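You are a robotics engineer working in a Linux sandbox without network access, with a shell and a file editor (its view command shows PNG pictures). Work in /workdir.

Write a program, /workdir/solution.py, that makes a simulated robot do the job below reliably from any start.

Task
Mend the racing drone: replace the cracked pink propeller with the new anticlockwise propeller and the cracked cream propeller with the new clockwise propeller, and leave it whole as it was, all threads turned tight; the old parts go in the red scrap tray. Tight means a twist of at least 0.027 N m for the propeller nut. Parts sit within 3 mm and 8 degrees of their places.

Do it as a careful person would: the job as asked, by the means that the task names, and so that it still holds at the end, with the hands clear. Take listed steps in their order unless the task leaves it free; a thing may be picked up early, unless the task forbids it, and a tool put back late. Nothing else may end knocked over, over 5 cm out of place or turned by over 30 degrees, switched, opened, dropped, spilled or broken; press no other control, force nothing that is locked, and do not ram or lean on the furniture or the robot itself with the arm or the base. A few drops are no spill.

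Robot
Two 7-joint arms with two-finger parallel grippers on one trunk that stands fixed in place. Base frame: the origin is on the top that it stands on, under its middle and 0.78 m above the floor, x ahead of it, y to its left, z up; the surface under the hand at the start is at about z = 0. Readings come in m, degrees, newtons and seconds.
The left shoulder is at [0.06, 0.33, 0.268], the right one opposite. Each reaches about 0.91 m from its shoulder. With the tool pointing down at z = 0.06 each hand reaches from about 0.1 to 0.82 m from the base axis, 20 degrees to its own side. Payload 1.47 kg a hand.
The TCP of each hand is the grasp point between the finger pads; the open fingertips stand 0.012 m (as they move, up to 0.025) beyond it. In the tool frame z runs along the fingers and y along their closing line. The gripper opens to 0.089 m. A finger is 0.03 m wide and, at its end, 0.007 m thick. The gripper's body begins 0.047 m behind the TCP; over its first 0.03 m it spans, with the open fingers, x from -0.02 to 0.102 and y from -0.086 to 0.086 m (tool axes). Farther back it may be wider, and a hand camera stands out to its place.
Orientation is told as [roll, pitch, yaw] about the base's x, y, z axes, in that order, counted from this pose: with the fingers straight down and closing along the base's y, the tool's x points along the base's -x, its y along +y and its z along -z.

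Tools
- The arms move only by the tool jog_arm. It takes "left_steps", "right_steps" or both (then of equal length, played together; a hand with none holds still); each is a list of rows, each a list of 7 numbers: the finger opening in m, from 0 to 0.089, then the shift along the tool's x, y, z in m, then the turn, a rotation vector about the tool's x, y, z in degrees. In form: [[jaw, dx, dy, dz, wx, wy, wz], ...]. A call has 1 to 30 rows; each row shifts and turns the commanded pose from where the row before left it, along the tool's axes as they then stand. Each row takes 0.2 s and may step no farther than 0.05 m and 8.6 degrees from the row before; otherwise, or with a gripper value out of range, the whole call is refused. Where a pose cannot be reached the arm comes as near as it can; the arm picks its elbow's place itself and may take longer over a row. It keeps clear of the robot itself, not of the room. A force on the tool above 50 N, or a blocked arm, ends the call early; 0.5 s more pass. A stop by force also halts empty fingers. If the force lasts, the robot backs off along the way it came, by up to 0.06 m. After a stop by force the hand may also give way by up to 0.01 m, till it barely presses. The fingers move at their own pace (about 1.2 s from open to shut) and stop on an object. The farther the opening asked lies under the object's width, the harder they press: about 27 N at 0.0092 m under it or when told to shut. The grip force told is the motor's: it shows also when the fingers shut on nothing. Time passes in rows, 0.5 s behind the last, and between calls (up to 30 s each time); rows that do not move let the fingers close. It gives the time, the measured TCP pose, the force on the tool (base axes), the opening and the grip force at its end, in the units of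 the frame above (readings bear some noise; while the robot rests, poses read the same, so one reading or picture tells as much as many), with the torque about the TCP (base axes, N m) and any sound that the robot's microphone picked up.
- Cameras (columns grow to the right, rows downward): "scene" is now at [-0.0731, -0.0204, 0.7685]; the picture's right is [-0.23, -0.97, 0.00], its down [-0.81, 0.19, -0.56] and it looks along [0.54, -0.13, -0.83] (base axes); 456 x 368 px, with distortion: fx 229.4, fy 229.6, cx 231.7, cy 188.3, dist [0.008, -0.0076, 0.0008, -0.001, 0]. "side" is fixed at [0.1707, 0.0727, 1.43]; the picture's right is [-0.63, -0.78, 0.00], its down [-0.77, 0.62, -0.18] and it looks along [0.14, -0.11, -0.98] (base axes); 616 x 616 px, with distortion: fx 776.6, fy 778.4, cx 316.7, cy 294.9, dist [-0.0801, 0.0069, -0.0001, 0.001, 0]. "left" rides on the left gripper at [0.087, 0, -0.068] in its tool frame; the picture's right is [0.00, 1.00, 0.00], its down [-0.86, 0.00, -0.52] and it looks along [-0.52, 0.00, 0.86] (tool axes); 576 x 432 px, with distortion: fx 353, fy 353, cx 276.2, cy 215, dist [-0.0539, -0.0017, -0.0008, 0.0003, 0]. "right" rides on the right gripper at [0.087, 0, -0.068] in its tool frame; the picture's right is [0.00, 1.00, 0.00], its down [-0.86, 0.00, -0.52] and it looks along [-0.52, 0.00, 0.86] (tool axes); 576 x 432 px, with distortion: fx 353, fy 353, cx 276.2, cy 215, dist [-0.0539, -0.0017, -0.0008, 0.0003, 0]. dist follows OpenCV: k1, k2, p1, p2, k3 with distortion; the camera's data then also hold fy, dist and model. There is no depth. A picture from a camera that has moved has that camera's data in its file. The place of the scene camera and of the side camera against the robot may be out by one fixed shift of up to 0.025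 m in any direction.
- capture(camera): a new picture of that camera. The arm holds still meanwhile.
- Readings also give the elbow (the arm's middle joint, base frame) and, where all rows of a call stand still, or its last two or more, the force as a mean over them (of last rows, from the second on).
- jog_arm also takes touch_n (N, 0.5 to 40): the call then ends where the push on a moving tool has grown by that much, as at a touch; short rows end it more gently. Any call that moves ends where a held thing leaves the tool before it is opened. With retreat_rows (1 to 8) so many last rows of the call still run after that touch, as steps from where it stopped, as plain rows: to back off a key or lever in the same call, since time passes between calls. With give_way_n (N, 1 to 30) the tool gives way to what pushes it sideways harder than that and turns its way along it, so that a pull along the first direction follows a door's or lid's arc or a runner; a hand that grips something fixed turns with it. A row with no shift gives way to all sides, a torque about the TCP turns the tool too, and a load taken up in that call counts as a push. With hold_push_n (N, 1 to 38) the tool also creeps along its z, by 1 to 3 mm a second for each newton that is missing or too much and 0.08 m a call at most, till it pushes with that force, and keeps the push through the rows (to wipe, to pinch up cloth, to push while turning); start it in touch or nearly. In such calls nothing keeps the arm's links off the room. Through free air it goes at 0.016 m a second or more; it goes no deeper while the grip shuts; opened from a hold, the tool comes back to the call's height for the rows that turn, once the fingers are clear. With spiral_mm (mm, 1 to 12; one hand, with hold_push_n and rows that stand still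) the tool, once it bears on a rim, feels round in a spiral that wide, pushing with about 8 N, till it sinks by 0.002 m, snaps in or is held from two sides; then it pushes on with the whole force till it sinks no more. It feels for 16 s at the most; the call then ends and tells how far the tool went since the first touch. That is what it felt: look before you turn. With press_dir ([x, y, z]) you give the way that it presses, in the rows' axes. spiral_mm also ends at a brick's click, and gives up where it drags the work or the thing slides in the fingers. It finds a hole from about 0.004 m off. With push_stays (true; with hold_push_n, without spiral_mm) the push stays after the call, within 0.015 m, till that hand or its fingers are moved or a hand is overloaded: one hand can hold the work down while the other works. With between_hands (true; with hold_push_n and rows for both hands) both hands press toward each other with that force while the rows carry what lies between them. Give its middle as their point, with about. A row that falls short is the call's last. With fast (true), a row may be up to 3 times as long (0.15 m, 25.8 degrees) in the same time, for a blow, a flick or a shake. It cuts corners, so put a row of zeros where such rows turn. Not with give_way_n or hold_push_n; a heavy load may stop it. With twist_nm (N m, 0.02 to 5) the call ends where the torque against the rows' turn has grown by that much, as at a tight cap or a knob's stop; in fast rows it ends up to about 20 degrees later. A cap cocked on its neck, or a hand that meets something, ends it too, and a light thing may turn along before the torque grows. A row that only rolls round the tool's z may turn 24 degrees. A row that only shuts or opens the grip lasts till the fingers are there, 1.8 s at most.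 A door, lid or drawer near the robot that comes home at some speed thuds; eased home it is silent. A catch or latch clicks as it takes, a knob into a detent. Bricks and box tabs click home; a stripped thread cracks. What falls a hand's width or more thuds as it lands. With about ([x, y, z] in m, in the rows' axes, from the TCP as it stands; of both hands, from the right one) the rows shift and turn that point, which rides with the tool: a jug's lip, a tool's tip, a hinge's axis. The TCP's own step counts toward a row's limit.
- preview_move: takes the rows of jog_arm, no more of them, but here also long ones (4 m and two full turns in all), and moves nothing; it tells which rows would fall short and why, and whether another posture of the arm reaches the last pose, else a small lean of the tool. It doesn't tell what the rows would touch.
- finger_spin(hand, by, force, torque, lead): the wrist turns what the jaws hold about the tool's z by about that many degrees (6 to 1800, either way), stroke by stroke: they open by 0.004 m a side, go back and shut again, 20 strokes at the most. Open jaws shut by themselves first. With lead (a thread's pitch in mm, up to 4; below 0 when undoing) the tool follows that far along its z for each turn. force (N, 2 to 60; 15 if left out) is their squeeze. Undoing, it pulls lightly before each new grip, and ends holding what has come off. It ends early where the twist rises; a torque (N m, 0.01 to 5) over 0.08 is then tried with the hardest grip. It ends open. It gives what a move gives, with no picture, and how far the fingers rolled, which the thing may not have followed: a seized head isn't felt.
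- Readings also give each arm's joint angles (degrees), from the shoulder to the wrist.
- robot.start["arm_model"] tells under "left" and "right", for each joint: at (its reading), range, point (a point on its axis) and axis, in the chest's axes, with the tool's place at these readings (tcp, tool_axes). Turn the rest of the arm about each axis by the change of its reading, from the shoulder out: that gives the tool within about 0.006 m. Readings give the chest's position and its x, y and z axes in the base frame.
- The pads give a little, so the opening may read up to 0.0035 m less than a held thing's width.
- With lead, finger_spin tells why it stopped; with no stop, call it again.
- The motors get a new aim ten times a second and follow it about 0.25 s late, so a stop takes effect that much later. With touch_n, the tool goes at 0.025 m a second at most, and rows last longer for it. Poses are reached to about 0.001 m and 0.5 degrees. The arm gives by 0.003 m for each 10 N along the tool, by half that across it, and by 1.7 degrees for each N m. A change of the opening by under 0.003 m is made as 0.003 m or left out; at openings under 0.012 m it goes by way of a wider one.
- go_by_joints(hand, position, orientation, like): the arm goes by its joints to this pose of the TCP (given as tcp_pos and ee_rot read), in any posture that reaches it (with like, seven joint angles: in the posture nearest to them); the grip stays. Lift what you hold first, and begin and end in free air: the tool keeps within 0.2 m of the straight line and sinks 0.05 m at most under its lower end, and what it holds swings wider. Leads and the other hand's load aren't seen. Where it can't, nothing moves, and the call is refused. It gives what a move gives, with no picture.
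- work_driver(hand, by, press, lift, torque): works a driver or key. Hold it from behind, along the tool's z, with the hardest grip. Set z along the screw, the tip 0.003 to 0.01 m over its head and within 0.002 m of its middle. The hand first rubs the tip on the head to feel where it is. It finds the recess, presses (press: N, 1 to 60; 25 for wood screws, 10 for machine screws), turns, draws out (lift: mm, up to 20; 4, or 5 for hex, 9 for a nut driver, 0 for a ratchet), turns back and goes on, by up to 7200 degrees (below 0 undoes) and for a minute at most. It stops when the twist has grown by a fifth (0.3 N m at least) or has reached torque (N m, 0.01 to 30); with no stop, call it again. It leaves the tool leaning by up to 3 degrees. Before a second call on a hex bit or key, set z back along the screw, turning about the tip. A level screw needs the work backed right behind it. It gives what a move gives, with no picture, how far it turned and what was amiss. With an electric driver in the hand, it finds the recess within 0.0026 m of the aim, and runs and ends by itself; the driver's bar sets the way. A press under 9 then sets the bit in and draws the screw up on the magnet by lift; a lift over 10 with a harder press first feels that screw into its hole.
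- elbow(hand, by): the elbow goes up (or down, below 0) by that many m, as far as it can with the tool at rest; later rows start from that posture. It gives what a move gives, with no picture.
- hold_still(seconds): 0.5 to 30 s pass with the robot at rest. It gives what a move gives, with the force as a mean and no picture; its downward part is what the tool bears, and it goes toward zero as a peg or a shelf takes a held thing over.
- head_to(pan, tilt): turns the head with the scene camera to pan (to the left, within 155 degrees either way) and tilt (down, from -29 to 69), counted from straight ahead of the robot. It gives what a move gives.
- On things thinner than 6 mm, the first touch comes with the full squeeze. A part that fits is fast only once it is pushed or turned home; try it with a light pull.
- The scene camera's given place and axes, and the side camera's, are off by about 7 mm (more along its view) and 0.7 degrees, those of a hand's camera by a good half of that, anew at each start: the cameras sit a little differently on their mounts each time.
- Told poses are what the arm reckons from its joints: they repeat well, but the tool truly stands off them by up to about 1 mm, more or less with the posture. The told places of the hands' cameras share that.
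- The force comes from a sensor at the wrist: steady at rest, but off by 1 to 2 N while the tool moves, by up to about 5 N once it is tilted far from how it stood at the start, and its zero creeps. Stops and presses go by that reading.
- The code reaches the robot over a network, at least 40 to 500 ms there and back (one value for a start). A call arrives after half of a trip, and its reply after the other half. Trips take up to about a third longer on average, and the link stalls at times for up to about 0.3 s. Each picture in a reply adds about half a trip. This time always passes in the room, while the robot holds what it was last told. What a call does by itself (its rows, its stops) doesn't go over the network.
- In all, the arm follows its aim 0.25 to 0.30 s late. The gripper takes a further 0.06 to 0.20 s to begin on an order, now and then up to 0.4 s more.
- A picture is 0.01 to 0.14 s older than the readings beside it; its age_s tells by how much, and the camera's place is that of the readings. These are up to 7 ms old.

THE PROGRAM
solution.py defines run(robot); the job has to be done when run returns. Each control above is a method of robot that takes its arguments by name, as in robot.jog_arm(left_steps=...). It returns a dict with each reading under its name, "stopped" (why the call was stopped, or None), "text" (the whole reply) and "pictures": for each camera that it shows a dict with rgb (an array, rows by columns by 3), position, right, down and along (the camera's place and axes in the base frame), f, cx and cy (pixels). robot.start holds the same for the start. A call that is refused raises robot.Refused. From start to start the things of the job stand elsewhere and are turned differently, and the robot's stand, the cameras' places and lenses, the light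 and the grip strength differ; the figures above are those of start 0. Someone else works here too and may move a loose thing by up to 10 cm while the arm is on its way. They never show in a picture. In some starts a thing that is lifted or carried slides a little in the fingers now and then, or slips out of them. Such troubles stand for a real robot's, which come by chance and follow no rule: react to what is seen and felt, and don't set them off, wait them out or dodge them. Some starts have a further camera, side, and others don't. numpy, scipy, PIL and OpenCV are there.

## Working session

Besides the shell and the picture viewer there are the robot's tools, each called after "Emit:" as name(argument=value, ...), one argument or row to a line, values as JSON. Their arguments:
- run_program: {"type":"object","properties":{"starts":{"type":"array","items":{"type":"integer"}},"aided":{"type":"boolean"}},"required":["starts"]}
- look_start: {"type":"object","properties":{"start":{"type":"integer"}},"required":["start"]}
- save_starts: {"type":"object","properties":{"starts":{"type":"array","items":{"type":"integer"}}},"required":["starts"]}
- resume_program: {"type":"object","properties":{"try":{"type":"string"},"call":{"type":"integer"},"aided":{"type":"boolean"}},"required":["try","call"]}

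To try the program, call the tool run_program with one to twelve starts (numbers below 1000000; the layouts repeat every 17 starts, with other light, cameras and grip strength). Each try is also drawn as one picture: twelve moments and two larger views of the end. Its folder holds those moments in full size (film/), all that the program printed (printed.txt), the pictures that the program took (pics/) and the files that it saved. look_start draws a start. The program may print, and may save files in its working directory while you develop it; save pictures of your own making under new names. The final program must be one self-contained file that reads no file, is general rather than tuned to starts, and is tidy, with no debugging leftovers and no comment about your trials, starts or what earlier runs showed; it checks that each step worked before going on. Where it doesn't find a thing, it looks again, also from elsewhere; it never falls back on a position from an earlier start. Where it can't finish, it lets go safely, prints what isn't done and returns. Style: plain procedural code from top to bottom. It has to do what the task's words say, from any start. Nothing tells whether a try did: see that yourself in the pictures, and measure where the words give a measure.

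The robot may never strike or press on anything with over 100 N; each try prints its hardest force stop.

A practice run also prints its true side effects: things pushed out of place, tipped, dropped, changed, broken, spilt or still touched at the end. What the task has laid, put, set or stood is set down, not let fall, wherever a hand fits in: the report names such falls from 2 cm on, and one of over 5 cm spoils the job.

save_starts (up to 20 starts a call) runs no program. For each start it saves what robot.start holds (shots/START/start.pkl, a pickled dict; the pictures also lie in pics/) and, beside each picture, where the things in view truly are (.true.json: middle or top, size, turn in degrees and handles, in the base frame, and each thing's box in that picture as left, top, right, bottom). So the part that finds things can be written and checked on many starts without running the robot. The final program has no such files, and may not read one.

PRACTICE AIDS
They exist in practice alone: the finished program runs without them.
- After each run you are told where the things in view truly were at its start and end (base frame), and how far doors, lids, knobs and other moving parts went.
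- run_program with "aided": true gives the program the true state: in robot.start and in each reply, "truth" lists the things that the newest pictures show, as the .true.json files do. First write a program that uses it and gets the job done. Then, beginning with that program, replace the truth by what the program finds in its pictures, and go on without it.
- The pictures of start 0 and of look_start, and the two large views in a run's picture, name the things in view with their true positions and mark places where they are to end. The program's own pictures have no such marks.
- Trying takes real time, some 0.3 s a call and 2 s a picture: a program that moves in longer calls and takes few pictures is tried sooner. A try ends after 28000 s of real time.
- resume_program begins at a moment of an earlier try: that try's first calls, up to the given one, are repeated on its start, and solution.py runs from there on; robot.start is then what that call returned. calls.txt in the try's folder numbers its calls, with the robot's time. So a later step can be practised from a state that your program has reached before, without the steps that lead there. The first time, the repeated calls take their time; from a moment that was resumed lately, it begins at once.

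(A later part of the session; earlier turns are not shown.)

```bash
cd /workdir; cat dev/r/e_task.py
```

```text
# ---------------------------------------------------------------- the left hand as a post

def stow_left():
    point, axes = np.array([0.2, 0.55, 0.25]), facing(-30)
    if not go_by_joints('left', point, axes):
        glide(pose('left')[0] + (0, 0.12, 0.03), hand='left')
        if not go_by_joints('left', point, axes):
            raise Setback('the left arm finds no way aside')


def block(kind):
    """Stands the left fingers between two blades."""
    room = ROOM[kind]
    for turn in (0, -14, -24):
        axes = facing(now['aft'] + room['hand'][0] + turn, *room['hand'][1:])
        point = at(now[kind] + 0.056 * unit(now['aft'] + room['post']), level(-0.018)) - 0.025 * axes[:, 2]
        for shift in ((0, 0, 0), (-0.02, 0.08, -0.02), (-0.04, -0.02, -0.02), (-0.04, 0.03, -0.02), (0, 0.12, -0.01)):
            wait = point + along_drone(*np.add(room['wait'], shift))
            if go_by_joints('left', wait, axes, room['like']):
                now['way back'] = [point - 0.02 * axes[:, 2] + up(0.04), wait]
                if not (glide(now['way back'][0], axes, 'left', jaw=0.0)
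                        or glide(point, axes, 'left', step=0.005, touch_n=4)
                        or np.linalg.norm(pose('left')[0] - point) > 0.005):
                    return
                unblock()
                break
    raise Setback('the left hand does not get between the blades')


def unblock():
    if now['way back']:
        for point in now['way back']:
            glide(point, hand='left', step=0.02)
        now['way back'] = []
        stow_left()


def turn_rotor(kind, wanted):
    """Turns the motor by its nut or shaft till a blade points as wanted; tells whether it has a nut."""
    blade = visit(kind)
    if blade is None:
        raise Setback('the %s motor carries no propeller' % kind)
    error = wrap(wanted - blade, 120)
    move(at(now[kind], level(0.04)), facing(work_heading(kind) - error / 2), jaw=0.024)
    if touch(at(now[kind], level(0.0187)), force=4, step=0.004) and here()[2] > level(0.021):
        raise Setback('the fingers do not get down to the %s nut' % kind)
    width = grip(0.001)
    jog(twist(0.001, -error, 8, 0))
    grip(0.024)
    blade = visit(kind)
    if width < 0.004 or blade is None or abs(wrap(wanted - blade, 120)) > 25:
        raise Setback('the %s propeller does not turn with its motor' % kind)
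    return width > 0.007


# ---------------------------------------------------------------- nuts

def twist(jaw, angle, pace, pitch=PITCH):
    """Rows that turn clockwise by angle and follow the thread."""
    count = max(1, int(np.ceil(abs(angle) / pace)))
    return [row(jaw, (0, 0, pitch * angle / 360 / count), (0, 0, angle / count))] * count


def regrip(jaw, point, heading):
    """Rows that let go of the nut, turn back and take it again."""
    origin, axes = aim()
    turn = wrap(heading_of(pose()[1]) - heading)
    count = int(abs(turn) // 24.001) + 1
    return ([row(NUT_OPEN), row(NUT_OPEN, axes.T @ (point - origin))]
            + [row(NUT_OPEN, turn=(0, 0, np.clip(turn / count, -24, 24)))] * count
            + [row(NUT_OPEN, turn=(0, 0, 0.1)), row(jaw)])


def check_nut():
    if not 0.007 < reading('width') < 0.0105:
        raise Setback('there is no nut between the fingers')


def feel_top(kind):
    """The height of what stands highest on the motor, by a touch with the shut fingers."""
    move(at(now[kind], level(0.034)), jaw=0.0)
    grip(0.0)
    felt = touch(at(now[kind], level(0.019)))
    height = here()[2] - TIPS
    move(at(now[kind], level(0.034)))
    if not felt:
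        raise Setback('the %s shaft is not to be felt' % kind)
    return height


def put_nut_down(point, axes):
    """Lowers the nut till it touches the mat, the TCP then being near point, and lets go."""
    move(at(point, level(0.038)), axes, step=0.02)
    move(point + up(0.008), axes, step=0.015)
    touch(point - up(0.004), axes)
    now['load'], now['loose nut'] = None, parking()
    grip(0.024)
    move(at(here(), level(0.03)), step=0.015)


def park_nut():
    move(at(here(), level(0.038)), step=0.004)
    put_nut_down(at(parking(), MAT + 0.027), facing(bearing(parking()) - 65))


def remove_nut(kind):
    if now['attempt'] == 0:
        now['loose nut'] = parking()
        visit(kind)
        now['shaft'] = float(np.clip(feel_top(kind), SHAFT - 0.0015, SHAFT + 0.0015))
    if not turn_rotor(kind, now['aft'] + ROOM[kind]['post'] + 60):
        return
    block(kind)
    for stroke in range(32):
        grasp = at(now[kind], level(0.0187 + min(0.0002 * stroke, 0.001)))
        jaw, pace = (0.0, 8) if stroke < 2 or stroke > 20 else (NUT_SHUT, 24)
        if stroke == 0:
            move(grasp, step=0.005)
        jog(regrip(jaw, grasp, work_heading(kind) - 60) + twist(jaw, -120, pace))
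        check_nut()
        if stroke >= 18:
            rest = push_felt()
            glide(here() + up(0.0025), step=0.001)
            if rest - push_felt() < 1.0:
                now['load'] = 'nut'
                park_nut()
                unblock()
                return
            glide(grasp, step=0.001)
    raise Setback('the %s nut does not come off' % kind)


def pick_nut(middle, axes, aside=0.0):
    """Takes the nut off the mat, that far aside from the middle of the fingers."""
    point = at(middle, MAT + 0.0255) + aside * axes[:, 0]
    move(at(point, level(0.03)), axes, jaw=0.02)
    touch(point + up(0.006), axes, force=3, step=0.005) or touch(point, axes)
    if here()[2] > point[2] + 0.003:
        raise Setback('the fingers do not get down to the loose nut')
    grip(NUT_SHUT)
    check_nut()
    now['load'], height = 'nut', here()[2]
    move(at(here(), level(0.038)), step=0.01)
    return height


def fetch_nut():
    """Picks up the nut upright, after righting it if need be; tells its foot's depth under the TCP."""
    tipped = False
    for _ in range(7):
        middle, axis = see_nut()
        for kind in ROOM:
            if gap(middle, now[kind]) < 0.08:
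                turn_rotor(kind, direction(middle - now[kind]) + 60)
                withdraw()
                swing(at(middle, level(0.08)), facing(bearing(middle) - 65))
        free, tipping = bearing(middle) - 65, bearing(parking()) + 85
        if axis[2] > 0.5:
            return pick_nut(middle, facing(free)) - MAT
        # Held at the fingers' corner and tipped by 60 degrees, it falls over by a quarter turn.
        top = free if axis[2] < -0.5 else direction(axis)
        if tipped and abs(wrap(top - tipping)) > 135:
            top += 180
        backward = abs(wrap(top - free)) > 97
        held = np.array([-0.0115, 0, pick_nut(middle, facing(top + 180 * backward), 0.0115) - FLAT])
        axes = facing(bearing(parking()) - 162) if backward else facing(tipping, 60)
        move(at(parking(), level(0.038)), facing(heading_of(axes)), step=0.02)
        put_nut_down(at(parking(), FLAT + 0.001) - axes @ held, axes)
        move(at(parking(), level(0.05)), facing(heading_of(axes)))
        tipped = axis[2] < -0.5
    raise Setback('the nut does not stand upright')


def start_nut(kind):
    """Sets the nut on the shaft and gives it a first turn."""
    foot = fetch_nut()
    axes = facing(work_heading(kind) + 60)
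    move(at(now[kind], level(0.038)), axes, step=0.02)
    if not see_motor(kind, look()):
        raise Setback('the %s motor is no longer where it was' % kind)
    block(kind)
    for shift in (0.0, 0.0, 0.003, -0.003):
        place = now[kind] + shift * axes[:, 0]
        move(at(place, level(foot + 0.005)), axes, step=0.004)
        touch(at(place, level(foot - 0.009)), axes)
        if here()[2] > level(foot - 0.0025):
            feel_round(0.0018)
        if level(foot - 0.007) < here()[2] < level(foot - 0.0025):
            now['load'] = None
            jog(twist(NUT_SHUT, 120, 24))
            now[kind] = at(here(), 0.0)
            see_motor(kind, look(), 0.004, 0.18)
            return
    raise Setback('the nut does not go on the %s shaft' % kind)


def fit_nut(kind):
    if turn_rotor(kind, now['aft'] + ROOM[kind]['post'] + 60):
        free_strokes = 0
        block(kind)
        move(at(now[kind], level(0.0205)), step=0.005)
    else:
        free_strokes = 14
        start_nut(kind)
    resisted = 0
    for stroke in range(30):
        grasp = at(now[kind], level(max(0.0187, 0.0205 - 0.0003 * stroke)))
        if stroke < free_strokes:
            jog(regrip(NUT_SHUT, grasp, work_heading(kind) + 60) + twist(NUT_SHUT, 120, 24))
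        else:
            jog(regrip(0.0, grasp, work_heading(kind) + 60))
            resisted = resisted + 1 if jog(twist(0.0, 120, 4), twist_nm=0.035) else 0
        check_nut()
        if resisted == 2:
            break
    grip(0.024)
    move(at(now[kind], level(0.043)), step=0.01)
    unblock()
    if resisted < 2:
        raise Setback('the %s nut does not get tight' % kind)
    if visit(kind) is None or feel_top(kind) > level(0.0015):
        raise Setback('the %s nut is not down on its propeller' % kind)


# ---------------------------------------------------------------- propellers

def prop_grip(hub, blade, tilt=0.0, deep=0.007):
    """The pose in which one finger meets the tip of this blade, and the other the two other blades."""
    axes = facing(blade + 90, tilt)
    return hub + 0.025 * unit(blade) - deep * axes[:, 2], axes


def take_prop(hub, point, axes):
    now['loose propeller'], now['lies fair'] = hub, False
    move(point + up(0.025), axes, jaw=OPEN)
    touch(point, axes, force=2, step=0.002)
    if here()[2] > point[2] + 0.005 or not 0.076 < grip(PROP_SHUT) < 0.085:
        raise Setback('the fingers do not get hold of the propeller')
    now['load'], now['hub'] = 'propeller', np.array([0, -0.0243, (hub - here()) @ axes[:, 2]])


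def pinch_prop(kind, hub):
    """Picks up a propeller that lies anyhow, by its freest blade."""
    sights = []
    for shift in (0.07, -0.07):
        picture = overhead(off_shelf(hub) + (0, shift, 0), 0.3)
        stars = loose_stars(picture, kind, hub, 0.06)
        if not stars:
            raise Setback('the loose %s propeller is no longer where it was' % kind)
        sights += [picture['eye'], stars[0][0]]
    hub = crossing(*sights)
    away = direction(hub - min(now['tray'], beside_drone(0, TRACK / 2), key=lambda thing: gap(thing, hub)))
    blade = away + wrap(stars[0][1] - away, 120) + 120 * (0, 0, 1, -1)[now['attempt'] % 4]
    axes = facing(blade if abs(wrap(blade - bearing(hub))) < 160 else blade + 180)
    point = at(hub + 0.045 * unit(blade), max(hub[2] + 0.002, TIPS))
    swing(at(off_shelf(point), max(level(0.08), point[2] + 0.05)), axes)
    move(at(point, max(level(0.045), point[2] + 0.04)), axes, jaw=0.04, step=0.005, touch_n=3)
    if touch(point, axes, force=2.5, step=0.003):
        move(here() + up(0.001))
    if not 0.0025 < grip(0.0) < 0.02:
        raise Setback('the fingers do not get hold of the propeller')
    now['load'], now['hub'] = 'propeller', axes.T @ (hub - here())
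    if touch(here() + up(0.03), force=3, step=0.002):
        now['load'] = None
        move(at(here(), point[2] + 0.002), step=0.002, touch_n=3)
        raise Setback('the fingers have caught something else with the propeller')
    withdraw()


def put_prop_down(place, axes):
    move(at(place, level(0.023)), axes, step=0.025)
    touch(at(place, level(-0.008)), axes, force=3, step=0.005) or touch(at(place, MAT + 0.012), axes)
    now['load'], now['loose propeller'] = None, at(place, 0.0)
    grip(OPEN)
    move(at(place, level(0.08)))


def lay_prop_flat():
    axes = facing(now['aft'] - 90)
    place = beside_drone(0.065, -0.135) - axes @ now['hub']
    withdraw()
    move(at(place, max(here()[2], level(0.08))), axes, step=0.025)
    put_prop_down(place, axes)
    now['lies fair'] = True


def reaching(hub, blade):
    """The grip of a propeller with the least lean that the arm can reach, and that lean."""
    for tilt in range(0, 41, 2):
        point, axes = prop_grip(hub, blade, tilt)
        if np.linalg.norm(point + up(0.03) - 0.24 * axes[:, 2] - SHOULDER['right']) < 0.722:
            return point, axes, tilt
    raise Setback('the propeller is out of reach')


def pick_prop(kind, hub, blade, eye):
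    """Picks up a level propeller that was seen from eye; tells the lean of the hand."""
    heading, middle = bearing(hub), beside_drone(0, TRACK / 2)
    if gap(hub, middle) < 0.2:
        heading += np.clip(wrap(direction(hub - middle) - heading) + (0, 90, -90)[now['attempt'] % 3], -100, 100)
    blade = heading - 90 + wrap(blade - heading + 90, 120)
    point, axes, _ = reaching(hub, blade)
    swing(point + up(0.10) - 0.03 * unit(bearing(hub)), axes)
    glide(point + up(0.045), axes, jaw=OPEN, step=0.005, touch_n=3)
    picture = look()
    stars = find_stars(picture, kind, hub, 0.03)
    if not stars:
        raise Setback('the %s propeller is no longer where it was' % kind)
    raised = now['loose propeller'] is None and crossing(eye, hub, picture['eye'], stars[0][0])[2] > PEG - 0.009
    height, sight = PEG if raised else FLAT, stars[0][0] - picture['eye']
    hub = picture['eye'] + sight * (height - picture['eye'][2]) / sight[2]
    top, score = find_hub(picture, hub + up(0.0025), 0.007)
    hub = at(top, height) if score > 0.13 else hub
    point, axes, tilt = reaching(hub, blade + wrap(stars[0][1] - blade, 120))
    take_prop(hub, at(point, max(point[2], MAT + 0.019)), axes)
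    move(here() + up(0.025), step=0.003)
    withdraw()
    return tilt


def pull_prop(kind, blade):
    """Pulls the propeller off its shaft."""
    wanted = now['aft'] + ROOM[kind]['blade']
    if abs(wrap(blade - wanted, 120)) > 35:
        turn_rotor(kind, wanted)
    point, axes = prop_grip(at(now[kind], level(-0.012)), wanted, deep=0.01)
    move(at(parking(), level(0.06)))
    swing(at(parking(), level(0.06)), axes)
    move(at(point, level(0.045)), axes, jaw=OPEN)
    picture = look()
    blade = see_blade(kind, picture) if see_motor(kind, picture) else None
    if blade is None:
        raise Setback('the %s propeller is no longer where it was' % kind)
    seat = at(now[kind], level(-0.012))
    take_prop(seat, *prop_grip(seat, wanted + wrap(blade - wanted, 120), deep=0.01))
    move(*prop_grip(seat, wanted, deep=0.01), step=0.002)
    move(at(here(), level(0.023)), step=0.002)
    move(here() + along_drone(-0.03, -0.07), step=0.02)


def scrap_prop(kind):
    find_tray()
    blade = visit(kind)
    if blade is not None:
        pull_prop(kind, blade)
    else:
        last = parking() if now['loose propeller'] is None else now['loose propeller']
        hub = find_loose(kind, round_about(last), lambda hub: gap(hub, last) < 0.25)[0]
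        if in_tray(hub):
            return
        pinch_prop(kind, hub)
        move(at(now['tray'], max(here()[2], level(0.08))), facing(0), step=0.025)
    for _ in range(4):
        move(at(now['tray'], level(0.023)), facing(0), step=0.025)
        middle, turn, sides = find_patch(look(), 'red', now['tray'], 0.2)
        centred, now['tray'] = gap(middle, now['tray']) < 0.012, middle
        if centred and abs(sides - TRAY_SIDE).max() < 0.015:
            break
    else:
        raise Setback('the red scrap tray is no longer where it was')
    axes = facing(wrap(turn, 90))
    put_prop_down(now['tray'] - 0.6 * now['hub'][0] * axes[:, 0], axes)
    if not any(in_tray(star[0]) for star in find_stars(look(), kind, at(now['tray'], FLAT + 0.005), 0.05, 0.55)):
        raise Setback('the cracked %s propeller is not in the tray' % kind)


def thread_prop(kind, tilt):
    """Brings the held propeller over the shaft and lowers it on."""
    point, axes = prop_grip(at(now[kind], level(0.014)), now['aft'] + ROOM[kind]['blade'], tilt, now['hub'][2])
    side = beside_drone(-0.01, -0.08)
    move(at(side, level(0.08)), axes, step=0.025)
    move(at(side, point[2]), axes, step=0.005, touch_n=4)
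    move(point + along_drone(0, -0.025), axes, step=0.005, touch_n=4)
    move(point, axes, step=0.005, touch_n=4)
    hub = axes @ now['hub']     # from the TCP
    for _ in range(5):
        picture = look()
        if not see_motor(kind, picture):
            raise Setback('the %s motor is no longer where it was' % kind)
        top, score = find_hub(picture, here() + hub + up(0.0025), 0.008)
        if score > 0.13:
            hub = at(top - here(), hub[2])
        move(at(here(), level(0.012) - hub[2]), axes, step=0.003)
        move(at(now[kind], level(0.012)) - hub, axes, step=0.003)
        touch(at(now[kind], level(-0.012)) - hub, axes)
        if here()[2] + hub[2] > level(-0.004):
            landed = here()[2]
            feel_round(0.002)
            if here()[2] > max(landed - 0.004, level(-0.004) - hub[2]):
                hub[2] = level(0.004) - here()[2]       # it rests on the shaft's end
                continue
        touch(here() - up(0.012), axes, force=3)
        now['load'], now['loose propeller'] = None, now[kind]
        grip(OPEN)
        move(here() + up(0.03), step=0.01)
        return
    raise Setback('the new %s propeller does not go on its shaft' % kind)


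def fit_prop(kind):
    if visit(kind) is None:
        now['snapped'] = False
        places = [beside_drone(*place) for place in ((0.07, 0.43), (0.0, 0.52), (0.04, 0.30), (-0.08, 0.40))]
        if now['loose propeller'] is not None:
            places = round_about(now['loose propeller']) + places
        found = find_loose(kind, places, lambda hub: gap(hub, now['tray']) > TRAY_SIDE / 2)
        if not now['lies fair']:
            pinch_prop(kind, found[0])
            lay_prop_flat()
            found = find_loose(kind, round_about(here()), lambda hub: gap(hub, now['loose propeller']) < 0.12)
        thread_prop(kind, pick_prop(kind, *found))
        if visit(kind) is None:
            raise Setback('the new %s propeller is not on its motor' % kind)
    for force in (14, 22, 30):
        move(at(now[kind], level(0.035)), jaw=0.0105)
        grip(0.0105)
        touch(at(now[kind], level(0.008)), force=force)
        grip(0.03)
        blade = visit(kind)
        if now['snapped']:
            break
    turn_rotor(kind, (blade or 0.0) + 50)       # only a propeller that is home follows its motor


# ---------------------------------------------------------------- the job

def survey(_):
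    grip(0.0)
    find_drone(find_mat(), cracked=True)
    calibrate()


def let_go():
    """Sets down what is held and takes both hands out of the drone."""
    try:
        if now['load'] == 'nut':
            park_nut()
        elif now['load']:
            lay_prop_flat()
    except Setback:
        now['load'] = None
    grip(OPEN if now['right jaw'] > 0.05 else 0.024)
    glide(at(here(), max(here()[2], level(0.045))), step=0.01)
    unblock()


def run(robot):
    now.clear()
    now.update({'robot': robot, 'reply': robot.start, 'mount': np.zeros(6), 'shaft': SHAFT,
                'load': None, 'snapped': False, 'way back': []})
    for hand in SHOULDER:
        now[hand + ' aim'], now[hand + ' jaw'] = pose(hand), min(OPEN, float(reading('width', hand)))
    steps = [('finding the drone', survey, None)]
    for kind in ROOM:
        steps += [('taking off the %s nut' % kind, remove_nut, kind),
                  ('scrapping the cracked %s propeller' % kind, scrap_prop, kind),
                  ('fitting the new %s propeller' % kind, fit_prop, kind),
                  ('tightening the %s nut' % kind, fit_nut, kind)]
    try:
        stow_left()
        while steps:
            name, step, kind = steps[0]
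            now['loose propeller'], now['lies fair'] = None, True
            for now['attempt'] in range(6):
                try:
                    step(kind)
                    break
                except (Setback, robot.Refused) as setback:
                    print('While %s: %s.' % (name, setback))
                    let_go()
            else:
                raise Setback('six attempts have failed')
            steps.pop(0)
        withdraw()
        move(at(parking(), level(0.12)))
        print('Both propellers are replaced and their nuts are tight.')
    except (Setback, robot.Refused) as trouble:
        print('Stopped: %s. Not done: %s.' % (trouble, '; '.join(step[0] for step in steps) or 'moving clear'))
```

```bash
cd /workdir; cat dev/t4.py; cat dev/r/z_dbg.py; cat dev/h.py; diff <(cat dev/r_040/*.py) <(cat dev/r/*.py) | head -250
```

```text
def TEST(robot):
    now.clear()
    now.update({'robot': robot, 'reply': robot.start, 'mount': np.zeros(6), 'shaft': SHAFT, 'load': None, 'snapped': False, 'way back': []})
    for hand in SHOULDER:
        now[hand + ' aim'], now[hand + ' jaw'] = pose(hand), min(OPEN, float(reading('width', hand)))
    rng=np.random.default_rng(int(abs(reading('tcp_pos')).sum()*1e4))
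    stow_left(); now['attempt']=0; survey(None); find_tray()
    def st(kind):
        w='anticlockwise' if kind=='pink' else 'clockwise'
        return ['%s y%s t%s'%(t['centre'],t.get('yaw'),t.get('tilt')) for t in now['truth'] if t['name'].startswith(w) and 'centre' in t and abs(t['centre'][2]-0.035)+abs(t.get('tilt',0))>0.0005]+near(now['pink'],['drone'],0.3)
    for kind in (('pink','cream') if rng.random()<0.5 else ('cream','pink')):
      now['TESTOUT']=[now[kind]]
      now['loose propeller'], now['lies fair'] = None, True
      for cycle in range(3):
        for now['attempt'] in range(cycle>0,5):
          try:
            places = [beside_drone(*place) for place in ((0.07, 0.43), (0.0, 0.52), (0.04, 0.30), (-0.08, 0.40))]
            if now['loose propeller'] is not None:
                places = round_about(now['loose propeller']) + places
            found = find_loose(kind, places, lambda hub: gap(hub, now['tray']) > TRAY_SIDE / 2)
            if not now['lies fair']:
                print('  FOUND',st(kind))
                pinch_prop(kind, found[0]); look(); print('  PINCHED',st(kind))
                lay_prop_flat()
                found = find_loose(kind, round_about(here()), lambda hub: gap(hub, now['loose propeller']) < 0.12)
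                print('  LAID',st(kind))
            tilt=pick_prop(kind,*found); look(); print('  PICKED',st(kind))
            break
          except (Setback, robot.Refused) as e:
            print('While',e); let_go()
        else:
            print('GAVE UP'); break
        point, axes = prop_grip(at(now[kind], level(0.014)), now['aft'] + ROOM[kind]['blade'], 0)
        side = beside_drone(-0.01, -0.08)
        if cycle==2:
            move(at(now['tray'],level(0.08)),facing(0)); put_prop_down(now['tray'],facing(0)); break
        stand=beside_drone(0.08,0.42)
        u=rng.random()
        where=at(off_shelf(stand+u*(side-stand)),level(0.08)) if cycle==0 or rng.random()<0.4 else None
        if where is None:
            move(at(side,level(0.08)),axes); move(at(side,point[2]),axes,step=0.005,touch_n=4); where=at(side+u*(point+along_drone(0,-0.025)-side),point[2])
            move(where,axes,step=0.005,touch_n=4)
        else: move(where,facing(rng.uniform(-30,120)),step=0.025)
        print('DROP',kind,cycle,fmt(where-beside_drone(0,0)))
        grip(OPEN); now['load'],now['loose propeller']=None,at(here(),0)
        let_go()
    overhead(beside_drone(-0.03, -0.06), 0.4)


import pickle, sys, traceback
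say = print
def print(*a):
    with open('log.txt', 'a') as f: say(*a, file=f)
def fmt(v):
    if isinstance(v, np.ndarray): return str(np.round(v, 4).tolist())
    if isinstance(v, (tuple, list)): return '(' + ', '.join(fmt(x) for x in v) + ')'
    if isinstance(v, (float, np.floating)): return '%.4g' % v
    if isinstance(v, dict): return 'pic'
    return str(v)
def state():
    r = now['reply']
    return 't%.0f c%d %s h%.0f w%.4f F%s T%.2f' % (r['t'], now.get('calls', 0), r['right_tcp_pos'], wrap(heading_of(pose()[1])), r['right_width'], r['right_ft_force'], r['right_torque'][2])
_order = order
def order(control, **arguments):
    s = _order(control, **arguments); r = now['reply']
    now['calls'] = now.get('calls', 0) + 1
    heard = [l for l in r['text'].split('\n') if 'heard' in l]
    if s and 'changed by' not in s or heard:
        print('    !!', state(), control, (s or '')[:90], heard)
    return s
def look(camera='right'):
    r = now['robot'].capture(camera=camera); now['calls'] = now.get('calls', 0) + 1
    pic = dict(r['pictures'][camera]); pic['truth'] = r.get('truth'); now['truth'] = r.get('truth') or []
    now['shots'] = now.get('shots', 0) + 1
    f = sys._getframe(1)
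    while f.f_code.co_name in ('overhead', 'wrapped', '<listcomp>'): f = f.f_back
    pic['mount'] = now['mount']; pic['reading'] = {k: v for k, v in now['reply'].items() if k not in ('pictures', 'truth', 'arm_model')}
    pic['now'] = {k: v for k, v in now.items() if k not in ('robot', 'reply', 'truth')}
    pickle.dump(pic, open('%03d_%s.pkl' % (now['shots'], f.f_code.co_name), 'wb'))
    return placed(pic, now['mount'] if camera == 'right' else np.zeros(6))
def near(point, words, rad=0.03):
    return ['%s %s y%s t%s' % (t['name'][:14], t['centre'], t.get('yaw'), t.get('tilt')) for t in now.get('truth', []) if 'centre' in t and any(w in t['name'] for w in words) and gap(t['centre'], point) < rad]
def traced(name, extra=None, enter=False):
    fn = globals()[name]
    def wrapped(*a, **k):
        if enter: print('==', name, fmt(a), state())
        r = fn(*a, **k)
        if not enter: print('  ', name, fmt(r) if r is not None else '', extra(a, r) if extra else state())
        return r
    globals()[name] = wrapped
for _n in ('survey', 'remove_nut', 'scrap_prop', 'fit_prop', 'fit_nut', 'let_go'): traced(_n, enter=True)
for _n in ('touch', 'feel_round', 'feel_top', 'turn_rotor', 'take_prop', 'pinch_prop', 'lay_prop_flat', 'crossing', 'pick_nut', 'park_nut', 'block'): traced(_n)
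traced('calibrate', lambda a, r: fmt(now['mount']))
traced('find_drone', lambda a, r: fmt((now['pink'], now['cream'], now['aft'])))
traced('find_tray', lambda a, r: fmt(now['tray']))
traced('find_loose', lambda a, r: near(r[0], ['propeller']))
traced('find_hub', lambda a, r: 'guess %s %s' % (fmt(a[1]), near(r[0], ['wise', 'cracked'], 0.02)))
traced('find_nut', lambda a, r: '#%d %s' % (now['shots'], near(r[0], ['propeller nut'], 0.03)))
traced('see_motor', lambda a, r: '#%d %s %s' % (now['shots'], fmt(now[a[0]][:2]), near(now[a[0]], ['motor', 'prop'], 0.02)))
_run = run
def run(robot):
    try:
        if 'TEST' in globals(): return TEST(robot)
        _run(robot)
        overhead(beside_drone(-0.03, -0.06), 0.4)
        print('END', state()); print('\n'.join(near(parking(), ['prop'], 0.4)))
    except Exception as e:
        print(traceback.format_exc()); say('FAILED', repr(e))
def go_on(robot, steps, attempt=0):
    try:
        for step, kind in steps:
            for now['attempt'] in range(attempt, 6):
                try:
                    step(kind); break
                except (Setback, robot.Refused) as setback:
                    print('While %s: %s.' % (kind, setback)); let_go()
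            else:
                print('FAILED STEP'); break
            now['loose propeller'], now['lies fair'], attempt = None, True, 0
        overhead(beside_drone(-0.03, -0.06), 0.4)
        print('END', state()); print('\n'.join(near(parking(), ['prop'], 0.4)))
    except Exception as e:
        print(traceback.format_exc())
import glob, pickle, sys, time
src=''.join(open(f).read() for f in sorted(glob.glob('/workdir/dev/r/[a-e]_*.py')))
exec(src)
np.set_printoptions(linewidth=250,suppress=True,precision=4)
def load(f):
    p=pickle.load(open(f,'rb')); q=placed(p,p['mount'] if 'find_mat' not in f else np.zeros(6)); q['name']=f.split('runs/')[-1][:-4]; return q
def pics(pat):
    for f in sorted(glob.glob('/workdir/runs/'+pat+'.pkl')): yield load(f)
def truth(p,word): return [t for t in p.get('truth') or [] if word in t['name']]
def show(p,g,label=None):
    im=colours(p,g).astype(np.uint8).transpose(1,0,2)[::-1,:,::-1].copy()
    cv2.putText(im,label or p['name'][-22:],(2,10),0,0.35,(0,255,255),1)
    return im
def sheet(ims,cols=4,out='/workdir/view/m.png',s=1):
    h=max(i.shape[0] for i in ims); w=max(i.shape[1] for i in ims); rows=-(-len(ims)//cols)
    M=np.zeros((rows*h,cols*w,3),np.uint8)
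    for k,i in enumerate(ims): M[k//cols*h:k//cols*h+i.shape[0],k%cols*w:k%cols*w+i.shape[1]]=i
    cv2.imwrite(out,cv2.resize(M,None,fx=s,fy=s,interpolation=cv2.INTER_AREA if s<1 else cv2.INTER_CUBIC))
def raw(p):
    im=p['rgb'][...,::-1].copy(); cv2.putText(im,p['name'][-28:],(2,14),0,0.5,(0,255,255),1); return im
90a91,97
> def crossing(eye, point, other_eye, other_point):
>     """Where the lines of sight from two eyes to two points come nearest."""
>     sights = np.column_stack([point - eye, other_eye - other_point])
>     lengths = np.linalg.lstsq(sights, other_eye - eye, rcond=None)[0]
>     return (eye + other_eye + sights @ (lengths * (1, -1))) / 2
> 
> 
158c165
<     if now['load'] and (reading('width') < now['right jaw'] + 0.003
---
>     if now['load'] and (reading('width') < now['right jaw'] + 0.002
304c311
< def find_stars(picture, kind, guess, reach, least=0.5):
---
> def find_stars(picture, kind, guess, reach, least=0.5, ruled_out=()):
319a327,328
>     for place in ruled_out:
>         score[:, np.linalg.norm((points - place)[..., :2], axis=-1) < 0.025] = 0
437a447,451
> def off_shelf(point):
>     """The nearest place where the raised arm stays in front of the shelf."""
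>     return np.array([min(point[0], now['pink'][0]), point[1], point[2]])
> 
> 
439c453
<     """Rises over the drone; that high, the arm stays in front of the shelf."""
---
>     """Rises over the drone."""
442c456
<         move(at([min(here()[0], now['pink'][0]), here()[1]], level(0.08)), step=0.02)
---
>         move(at(off_shelf(here()), level(0.08)), step=0.02)
564a579,584
> def loose_stars(picture, kind, around, reach):
>     """The propellers of this colour, but for the sound one on the drone's far side."""
>     mounted = now['cream' if kind == 'pink' else 'pink'] + along_drone(0, TRACK)
>     return find_stars(picture, kind, at(around, PEG), reach, ruled_out=[mounted] + now.get('TESTOUT', []))
> 
> 
566,568c586
<     """A propeller off the other motors, at a wanted place: its middle, a blade and the eye that saw it."""
<     motors = [now[other] + along_drone(0, across) for other in ROOM for across in (0, TRACK)
<               if other != kind or across]
---
>     """A loose propeller at a wanted place: its middle, a blade and the eye that saw it."""
570,572c588,590
<         picture = overhead(at([min(place[0], now['pink'][0]), place[1]], 0.0), 0.36)
<         for hub, blade, _ in find_stars(picture, kind, at(picture['eye'], PEG), 0.22):
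<             if wanted(hub) and all(gap(hub, motor) > 0.03 for motor in motors):
---
>         picture = overhead(off_shelf(place), 0.36)
>         for hub, blade, _ in loose_stars(picture, kind, picture['eye'], 0.22):
>             if wanted(hub):
713c731
<         now['shaft'] = feel_top(kind)
---
>         now['shaft'] = float(np.clip(feel_top(kind), SHAFT - 0.0015, SHAFT + 0.0015))
740c758
<     touch(point + up(0.006), axes, step=0.005) or touch(point, axes)
---
>     touch(point + up(0.006), axes, force=3, step=0.005) or touch(point, axes)
836c854,855
< def take_prop(point, axes):
---
> def take_prop(hub, point, axes):
>     now['loose propeller'], now['lies fair'] = hub, False
841c860,888
<     now['load'] = 'propeller'
---
>     now['load'], now['hub'] = 'propeller', np.array([0, -0.0243, (hub - here()) @ axes[:, 2]])
> 
> 
> def pinch_prop(kind, hub):
>     """Picks up a propeller that lies anyhow, by its freest blade."""
>     sights = []
>     for shift in (0.07, -0.07):
>         picture = overhead(off_shelf(hub) + (0, shift, 0), 0.3)
>         stars = loose_stars(picture, kind, hub, 0.06)
>         if not stars:
>             raise Setback('the loose %s propeller is no longer where it was' % kind)
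>         sights += [picture['eye'], stars[0][0]]
>     hub = crossing(*sights)
>     away = direction(hub - min(now['tray'], beside_drone(0, TRACK / 2), key=lambda thing: gap(thing, hub)))
>     blade = away + wrap(stars[0][1] - away, 120) + 120 * (0, 0, 1, -1)[now['attempt'] % 4]
>     axes = facing(blade if abs(wrap(blade - bearing(hub))) < 160 else blade + 180)
>     point = at(hub + 0.045 * unit(blade), max(hub[2] + 0.002, TIPS))
>     swing(at(off_shelf(point), max(level(0.08), point[2] + 0.05)), axes)
>     move(at(point, max(level(0.045), point[2] + 0.04)), axes, jaw=0.04, step=0.005, touch_n=3)
>     if touch(point, axes, force=2.5, step=0.003):
>         move(here() + up(0.001))
>     if not 0.0025 < grip(0.0) < 0.02:
>         raise Setback('the fingers do not get hold of the propeller')
>     now['load'], now['hub'] = 'propeller', axes.T @ (hub - here())
>     if touch(here() + up(0.03), force=3, step=0.002):
>         now['load'] = None
>         move(at(here(), point[2] + 0.002), step=0.002, touch_n=3)
>         raise Setback('the fingers have caught something else with the propeller')
>     withdraw()
846,847c893
<     move(at(place, level(-0.008)), axes, step=0.01)
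<     touch(at(place, MAT + 0.012), axes)
---
>     touch(at(place, level(-0.008)), axes, force=3, step=0.005) or touch(at(place, MAT + 0.012), axes)
852a899,907
> def lay_prop_flat():
>     axes = facing(now['aft'] - 90)
>     place = beside_drone(0.065, -0.135) - axes @ now['hub']
>     withdraw()
>     move(at(place, max(here()[2], level(0.08))), axes, step=0.025)
>     put_prop_down(place, axes)
>     now['lies fair'] = True
> 
> 
863c918
<     """Picks up a propeller that was seen from eye; tells the hand's lean and the hub's depth in it."""
---
>     """Picks up a level propeller that was seen from eye; tells the lean of the hand."""
875,879c930,932
<     # Its height is where the two lines of sight cross.
<     sights = np.column_stack([hub - eye, picture['eye'] - stars[0][0]])
<     height = (eye + sights[:, 0] * np.linalg.lstsq(sights, picture['eye'] - eye, rcond=None)[0][0])[2]
<     height = PEG if abs(height - PEG) < 0.009 and now['loose propeller'] is None else max(FLAT, height - 0.003)
<     hub = picture['eye'] - sights[:, 1] * (picture['eye'][2] - height) / sights[2, 1]
---
>     raised = now['loose propeller'] is None and crossing(eye, hub, picture['eye'], stars[0][0])[2] > PEG - 0.009
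>     height, sight = PEG if raised else FLAT, stars[0][0] - picture['eye']
>     hub = picture['eye'] + sight * (height - picture['eye'][2]) / sight[2]
881,883c934,936
<     point, axes, tilt = reaching(at(top, height) if score > 0.13 else hub, blade + wrap(stars[0][1] - blade, 120))
<     take_prop(at(point, max(point[2], MAT + 0.019)), axes)
<     deep = 0.007 + here()[2] - point[2]
---
>     hub = at(top, height) if score > 0.13 else hub
>     point, axes, tilt = reaching(hub, blade + wrap(stars[0][1] - blade, 120))
>     take_prop(hub, at(point, max(point[2], MAT + 0.019)), axes)
886c939
<     return tilt, deep
---
>     return tilt
903c956
<     take_prop(*prop_grip(seat, wanted + wrap(blade - wanted, 120), deep=0.01))
---
>     take_prop(seat, *prop_grip(seat, wanted + wrap(blade - wanted, 120), deep=0.01))
916c969
<         hub, blade, eye = find_loose(kind, round_about(last), lambda hub: gap(hub, last) < 0.25)
---
>         hub = find_loose(kind, round_about(last), lambda hub: gap(hub, last) < 0.25)[0]
919,920c972,973
<         pick_prop(kind, hub, blade, eye)
<         move(at(parking(), level(0.08)), facing(0), step=0.025)
---
>         pinch_prop(kind, hub)
>         move(at(now['tray'], max(here()[2], level(0.08))), facing(0), step=0.025)
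929c982,983
<     put_prop_down(now['tray'], facing(wrap(turn, 90)))
---
>     axes = facing(wrap(turn, 90))
>     put_prop_down(now['tray'] - 0.6 * now['hub'][0] * axes[:, 0], axes)
934c988
< def thread_prop(kind, tilt, deep):
---
> def thread_prop(kind, tilt):
936c990
<     point, axes = prop_grip(at(now[kind], level(0.014)), now['aft'] + ROOM[kind]['blade'], tilt, deep)
---
>     point, axes = prop_grip(at(now[kind], level(0.014)), now['aft'] + ROOM[kind]['blade'], tilt, now['hub'][2])
942c996
<     hub = axes @ (0, -0.0243, deep)         # from the TCP
---
>     hub = axes @ now['hub']     # from the TCP
974c1028,1032
<         thread_prop(kind, *pick_prop(kind, *found))
---
>         if not now['lies fair']:
>             pinch_prop(kind, found[0])
>             lay_prop_flat()
>             found = find_loose(kind, round_about(here()), lambda hub: gap(hub, now['loose propeller']) < 0.12)
>         thread_prop(kind, pick_prop(kind, *found))
1002,1005c1060
<             place, axes = beside_drone(0.06, -0.125), facing(now['aft'] - 90)
<             withdraw()
<             move(at(place, level(0.08)), axes, step=0.025)
<             put_prop_down(place, axes)
---
>             lay_prop_flat()
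1029,1030c1084,1085
<             now['loose propeller'] = None
<             for now['attempt'] in range(5):
---
>             now['loose propeller'], now['lies fair'] = None, True
>             for now['attempt'] in range(6):
1038c1093
<                 raise Setback('five attempts have failed')
---
>                 raise Setback('six attempts have failed')
1089c1144
< for _n in ('touch', 'feel_round', 'feel_top', 'turn_rotor', 'take_prop', 'pick_nut', 'park_nut', 'block'): traced(_n)
---
> for _n in ('touch', 'feel_round', 'feel_top', 'turn_rotor', 'take_prop', 'pinch_prop', 'lay_prop_flat', 'crossing', 'pick_nut', 'park_nut', 'block'): traced(_n)
1105a1161,1175
> def go_on(robot, steps, attempt=0):
>     try:
>         for step, kind in steps:
>             for now['attempt'] in range(attempt, 6):
>                 try:
>                     step(kind); break
>                 except (Setback, robot.Refused) as setback:
>                     print('While %s: %s.' % (kind, setback)); let_go()
>             else:
>                 print('FAILED STEP'); break
>             now['loose propeller'], now['lies fair'], attempt = None, True, 0
>         overhead(beside_drone(-0.03, -0.06), 0.4)
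>         print('END', state()); print('\n'.join(near(parking(), ['prop'], 0.4)))
>     except Exception as e:
>         print(traceback.format_exc())
```

```bash
cd /workdir; for s in 123 121 127; do echo == $s; cut -c1-220 runs/046_start$s/log.txt | grep -v "see_motor True" | head -40; done; ls runs/046_start123 runs/046_start123/film
```

```text
== 123
== survey (None) t3 c1 [0.3912, -0.5074, 0.2958] h-180 w0.0888 F[-0.1, -0.1, 0.1] T-0.01
   find_drone  ([0.423, -0.2373, 0.0], [0.2858, -0.2425, 0.0], 2.174)
   calibrate  [-0.0002, 0.0013, 0.0048, 0.003, -0.001, -0.0024]
   find_tray  [0.2446, -0.5047, 0.025]
    !! t38 c25 [0.4634, -0.2162, 0.2988] h15 w0.0300 F[-0.6, 0.9, -1.2] T-0.08 go_by_joints stopped (right hand): the force on the tool passed its limit at 59 N (the readings are fro []
While the right arm met something on its way
== let_go () t38 c25 [0.4634, -0.2162, 0.2988] h15 w0.0300 F[-0.6, 0.9, -1.2] T-0.08
    !! t41 c28 [0.4641, -0.2126, 0.2992] h16 w0.0240 F[-0.1, 0.5, -0.2] T-0.05 go_by_joints stopped (right hand): the force on the tool passed its limit at 50 N (the readings are fro []
While the right arm met something on its way
== let_go () t41 c28 [0.4641, -0.2126, 0.2992] h16 w0.0240 F[-0.1, 0.5, -0.2] T-0.05
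    !! t44 c31 [0.4658, -0.1984, 0.3006] h17 w0.0240 F[-0.2, 0.4, -0.3] T-0.03 go_by_joints stopped (right hand): the force on the tool passed its limit at 50 N (the readings are fro []
While the right arm met something on its way
== let_go () t44 c31 [0.4658, -0.1984, 0.3006] h17 w0.0240 F[-0.2, 0.4, -0.3] T-0.03
    !! t47 c34 [0.4666, -0.1869, 0.3015] h19 w0.0240 F[-0.2, 0.7, -0.6] T-0.08 go_by_joints stopped (right hand): the force on the tool passed its limit at 50 N (the readings are fro []
While the right arm met something on its way
== let_go () t47 c34 [0.4666, -0.1869, 0.3015] h19 w0.0240 F[-0.2, 0.7, -0.6] T-0.08
    !! t50 c37 [0.4676, -0.1791, 0.3019] h19 w0.0240 F[0.0, 0.5, -0.3] T-0.05 go_by_joints stopped (right hand): the force on the tool passed its limit at 50 N (the readings are fro []
While the right arm met something on its way
== let_go () t50 c37 [0.4676, -0.1791, 0.3019] h19 w0.0240 F[0.0, 0.5, -0.3] T-0.05
GAVE UP
    !! t53 c40 [0.4682, -0.1655, 0.302] h21 w0.0240 F[-0.1, 0.1, -0.3] T-0.05 go_by_joints stopped (right hand): the force on the tool passed its limit at 50 N (the readings are fro []
While the right arm met something on its way
== let_go () t53 c40 [0.4682, -0.1655, 0.302] h21 w0.0240 F[-0.1, 0.1, -0.3] T-0.05
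    !! t56 c43 [0.4691, -0.1565, 0.3019] h22 w0.0240 F[-0.3, 0.8, -0.2] T-0.09 go_by_joints stopped (right hand): the force on the tool passed its limit at 50 N (the readings are fro []
While the right arm met something on its way
== let_go () t56 c43 [0.4691, -0.1565, 0.3019] h22 w0.0240 F[-0.3, 0.8, -0.2] T-0.09
    !! t58 c46 [0.4698, -0.15, 0.3025] h23 w0.0240 F[-0.6, 0.5, -0.1] T-0.07 go_by_joints stopped (right hand): the force on the tool passed its limit at 50 N (the readings are fro []
While the right arm met something on its way
== let_go () t58 c46 [0.4698, -0.15, 0.3025] h23 w0.0240 F[-0.6, 0.5, -0.1] T-0.07
    !! t62 c49 [0.4702, -0.1191, 0.3026] h26 w0.0240 F[-0.4, 0.6, -0.4] T-0.08 go_by_joints stopped (right hand): the force on the tool passed its limit at 60 N (the readings are fro []
While the right arm met something on its way
== let_go () t62 c49 [0.4702, -0.1191, 0.3026] h26 w0.0240 F[-0.4, 0.6, -0.4] T-0.08
   find_loose ([0.4164, 0.2672, 0.024], 10.1, [0.4071, 0.194, 0.353]) ['anticlockwise  [0.429, 0.264, 0.024] y-87.0 t0']
   crossing [0.4166, 0.2672, 0.0241] t73 c56 [0.4409, 0.2712, 0.0761] h100 w0.0888 F[-0.3, -0.1, 0.3] T0.00
   find_hub ([0.4175, 0.2683, 0.0265], 0.2692) guess [0.4169, 0.2671, 0.0265] ['anticlockwise  [0.429, 0.264, 0.024] y-87.0 t0']
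   touch False t78 c58 [0.4422, 0.2722, 0.0296] h100 w0.0888 F[-0.4, 0.1, 0.4] T0.00
   take_prop  t80 c59 [0.4423, 0.2721, 0.0299] h100 w0.0809 F[-0.3, 0.1, 0.3] T0.00
  PICKED ['[0.409, 0.265, 0.121] y-87.0 t0']
DROP pink 0 [0.0556, 0.3629, 0.1268]
    !! t88 c65 [0.411, 0.1257, 0.126] h78 w0.0888 F[-0.2, 0.1, 0.1] T0.00 jog_arm  ['heard: thud']
== 121
== survey (None) t3 c1 [0.3989, -0.5014, 0.2799] h-180 w0.0887 F[-0.1, 0.1, 0.0] T0.00
   find_drone  ([0.4731, -0.2386, 0.0], [0.3351, -0.2415, 0.0], 1.217)
Traceback (most recent call last):
  File "solution.py", line 1155, in run
    if 'TEST' in globals(): return TEST(robot)
                                   ~~~~^^^^^^^
  File "solution.py", line 1182, in TEST
    stow_left(); now['attempt']=0; survey(None); find_tray()
                                   ~~~~~~^^^^^^
  File "solution.py", line 1139, in wrapped
    r = fn(*a, **k)
  File "solution.py", line 1051, in survey
    calibrate()
    ~~~~~~~~~^^
  File "solution.py", line 1139, in wrapped
    r = fn(*a, **k)
  File "solution.py", line 509, in calibrate
    raise Setback('the motor is no longer where it was')
<run_path>.Setback: the motor is no longer where it was

== 127
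== survey (None) t3 c1 [0.388, -0.3953, 0.3333] h180 w0.0888 F[0.0, 0.0, 0.0] T0.00
   find_drone  ([0.4199, -0.1819, 0.0], [0.2858, -0.1844, 0.0], 1.076)
   calibrate  [0.0004, -0.0015, -0.0024, -0.0053, 0.001, 0.0014]
   find_tray  [0.245, -0.453, 0.025]
    !! t39 c27 [0.4678, -0.1669, 0.308] h21 w0.0300 F[-0.2, 0.9, -0.9] T-0.06 go_by_joints stopped (right hand): the force on the tool passed its limit at 50 N (the readings are fro []
While the right arm met something on its way
== let_go () t39 c27 [0.4678, -0.1669, 0.308] h21 w0.0300 F[-0.2, 0.9, -0.9] T-0.06
    !! t42 c30 [0.4691, -0.1613, 0.3085] h21 w0.0240 F[-0.2, 1.1, -0.8] T-0.07 go_by_joints stopped (right hand): the force on the tool passed its limit at 50 N (the readings are fro []
While the right arm met something on its way
== let_go () t42 c30 [0.4691, -0.1613, 0.3085] h21 w0.0240 F[-0.2, 1.1, -0.8] T-0.07
    !! t45 c33 [0.4707, -0.1479, 0.307] h23 w0.0240 F[-0.3, 1.1, -1.2] T-0.07 go_by_joints stopped (right hand): the force on the tool passed its limit at 50 N (the readings are fro []
While the right arm met something on its way
== let_go () t45 c33 [0.4707, -0.1479, 0.307] h23 w0.0240 F[-0.3, 1.1, -1.2] T-0.07
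    !! t48 c36 [0.4739, -0.1126, 0.3059] h26 w0.0240 F[0.0, 1.1, -1.1] T-0.08 go_by_joints stopped (right hand): the force on the tool passed its limit at 50 N (the readings are fro []
While the right arm met something on its way
== let_go () t48 c36 [0.4739, -0.1126, 0.3059] h26 w0.0240 F[0.0, 1.1, -1.1] T-0.08
   find_loose ([0.4744, 0.3286, 0.024], -4.653, [0.4155, 0.2483, 0.3604]) ['anticlockwise  [0.485, 0.321, 0.024] y-102.0 t0']
   crossing [0.4744, 0.328, 0.0259] t58 c43 [0.5, 0.325, 0.0766] h85 w0.0888 F[-0.3, -0.5, 0.3] T-0.02
   find_hub ([0.4749, 0.3276, 0.0265], 0.3098) guess [0.4743, 0.327, 0.0265] ['anticlockwise  [0.485, 0.321, 0.024] y-102.0 t0']
   touch False t63 c45 [0.5003, 0.3227, 0.03] h85 w0.0888 F[-0.3, -0.4, 0.2] T-0.01
   take_prop  t65 c46 [0.5003, 0.3227, 0.0303] h85 w0.0805 F[-0.4, -0.3, 0.5] T-0.02
  PICKED ['[0.404, 0.32, 0.12] y-102.0 t0']
DROP pink 0 [-0.0068, -0.0697, 0.1268]
== let_go () t77 c52 [0.3462, -0.2538, 0.1258] h71 w0.0888 F[0.0, 0.1, -0.1] T0.00
   find_loose ([0.3211, -0.2456, 0.024], 342, [0.3469, -0.2535, 0.3606]) ['anticlockwise  [0.331, -0.255, 0.01] y-120.0 t27']
  FOUND ['[0.331, -0.255, 0.01] y-120.0 t27']
   crossing [0.3209, -0.2454, 0.0089] t86 c60 [0.2845, -0.2969, 0.1988] h8 w0.0888 F[-0.3, 1.0, -0.5] T-0.06
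   touch True t96 c63 [0.2869, -0.2748, 0.0291] h-139 w0.0400 F[-0.8, 0.3, 1.3] T-0.01
   touch False t102 c66 [0.2869, -0.2746, 0.0606] h-139 w0.0132 F[-0.2, 0.1, -0.6] T-0.01
   pinch_prop  t104 c68 [0.287, -0.275, 0.1277] h-139 w0.0132 F[-0.1, 0.2, -0.5] T0.00
  PINCHED ['[0.33, -0.254, 0.107] y-119.0 t27', 'racing drone [0.353, -0.097, 0.047] y-90.0 t0']
   touch False t110 c72 [0.4221, -0.3625, 0.0395] h-89 w0.0132 F[-0.2, 0.2, -0.4] T0.00
   touch True t112 c73 [0.422, -0.3627, 0.0348] h-89 w0.0132 F[-0.1, 0.0, -0.3] T0.00
   lay_prop_flat  t115 c75 [0.4212, -0.3621, 0.1271] h-89 w0.0888 F[0.1, 0.3, -0.3] T0.01
   find_loose ([0.4185, -0.3162, 0.024], 32.48, [0.42, -0.3618, 0.3604]) ['anticlockwise  [0.431, -0.315, 0.008] y-65.0 t0']
  LAID ['[0.431, -0.315, 0.008] y-65.0 t0']
   find_hub ([0.4183, -0.3145, 0.0095], 0.2051) guess [0.4174, -0.3155, 0.0095] ['anticlockwise  [0.431, -0.315, 0.008] y-65.0 t0']
   touch True t128 c82 [0.4198, -0.3394, 0.0242] h3 w0.0888 F[-0.1, 0.0, 0.4] T0.00
While the fingers do not get hold of the propeller
== let_go () t130 c83 [0.4214, -0.338, 0.028] h3 w0.0732 F[-0.2, 2.9, 7.2] T0.01
runs/046_start123:
001_find_mat.pkl
002_find_drone.pkl
003_calibrate.pkl
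004_calibrate.pkl
005_calibrate.pkl
006_calibrate.pkl
007_calibrate.pkl
008_calibrate.pkl
009_calibrate.pkl
010_calibrate.pkl
011_find_tray.pkl
012_find_loose.pkl
013_pick_prop.pkl
014_TEST.pkl
015_find_loose.pkl
016_pinch_prop.pkl
017_pinch_prop.pkl
018_find_loose.pkl
019_pinch_prop.pkl
020_pinch_prop.pkl
021_find_loose.pkl
022_pinch_prop.pkl
023_pinch_prop.pkl
024_find_loose.pkl
025_pinch_prop.pkl
026_pinch_prop.pkl
027_TEST.pkl
calls.txt
film
film.png
log.txt
pics
printed.txt
solution.py

runs/046_start123/film:
00_0s.png
01_18s.png
02_29s.png
03_47s.png
04_66s.png
05_78s.png
06_95s.png
07_108s.png
08_128s.png
09_150s.png
10_170s.png
11_196s.png
```

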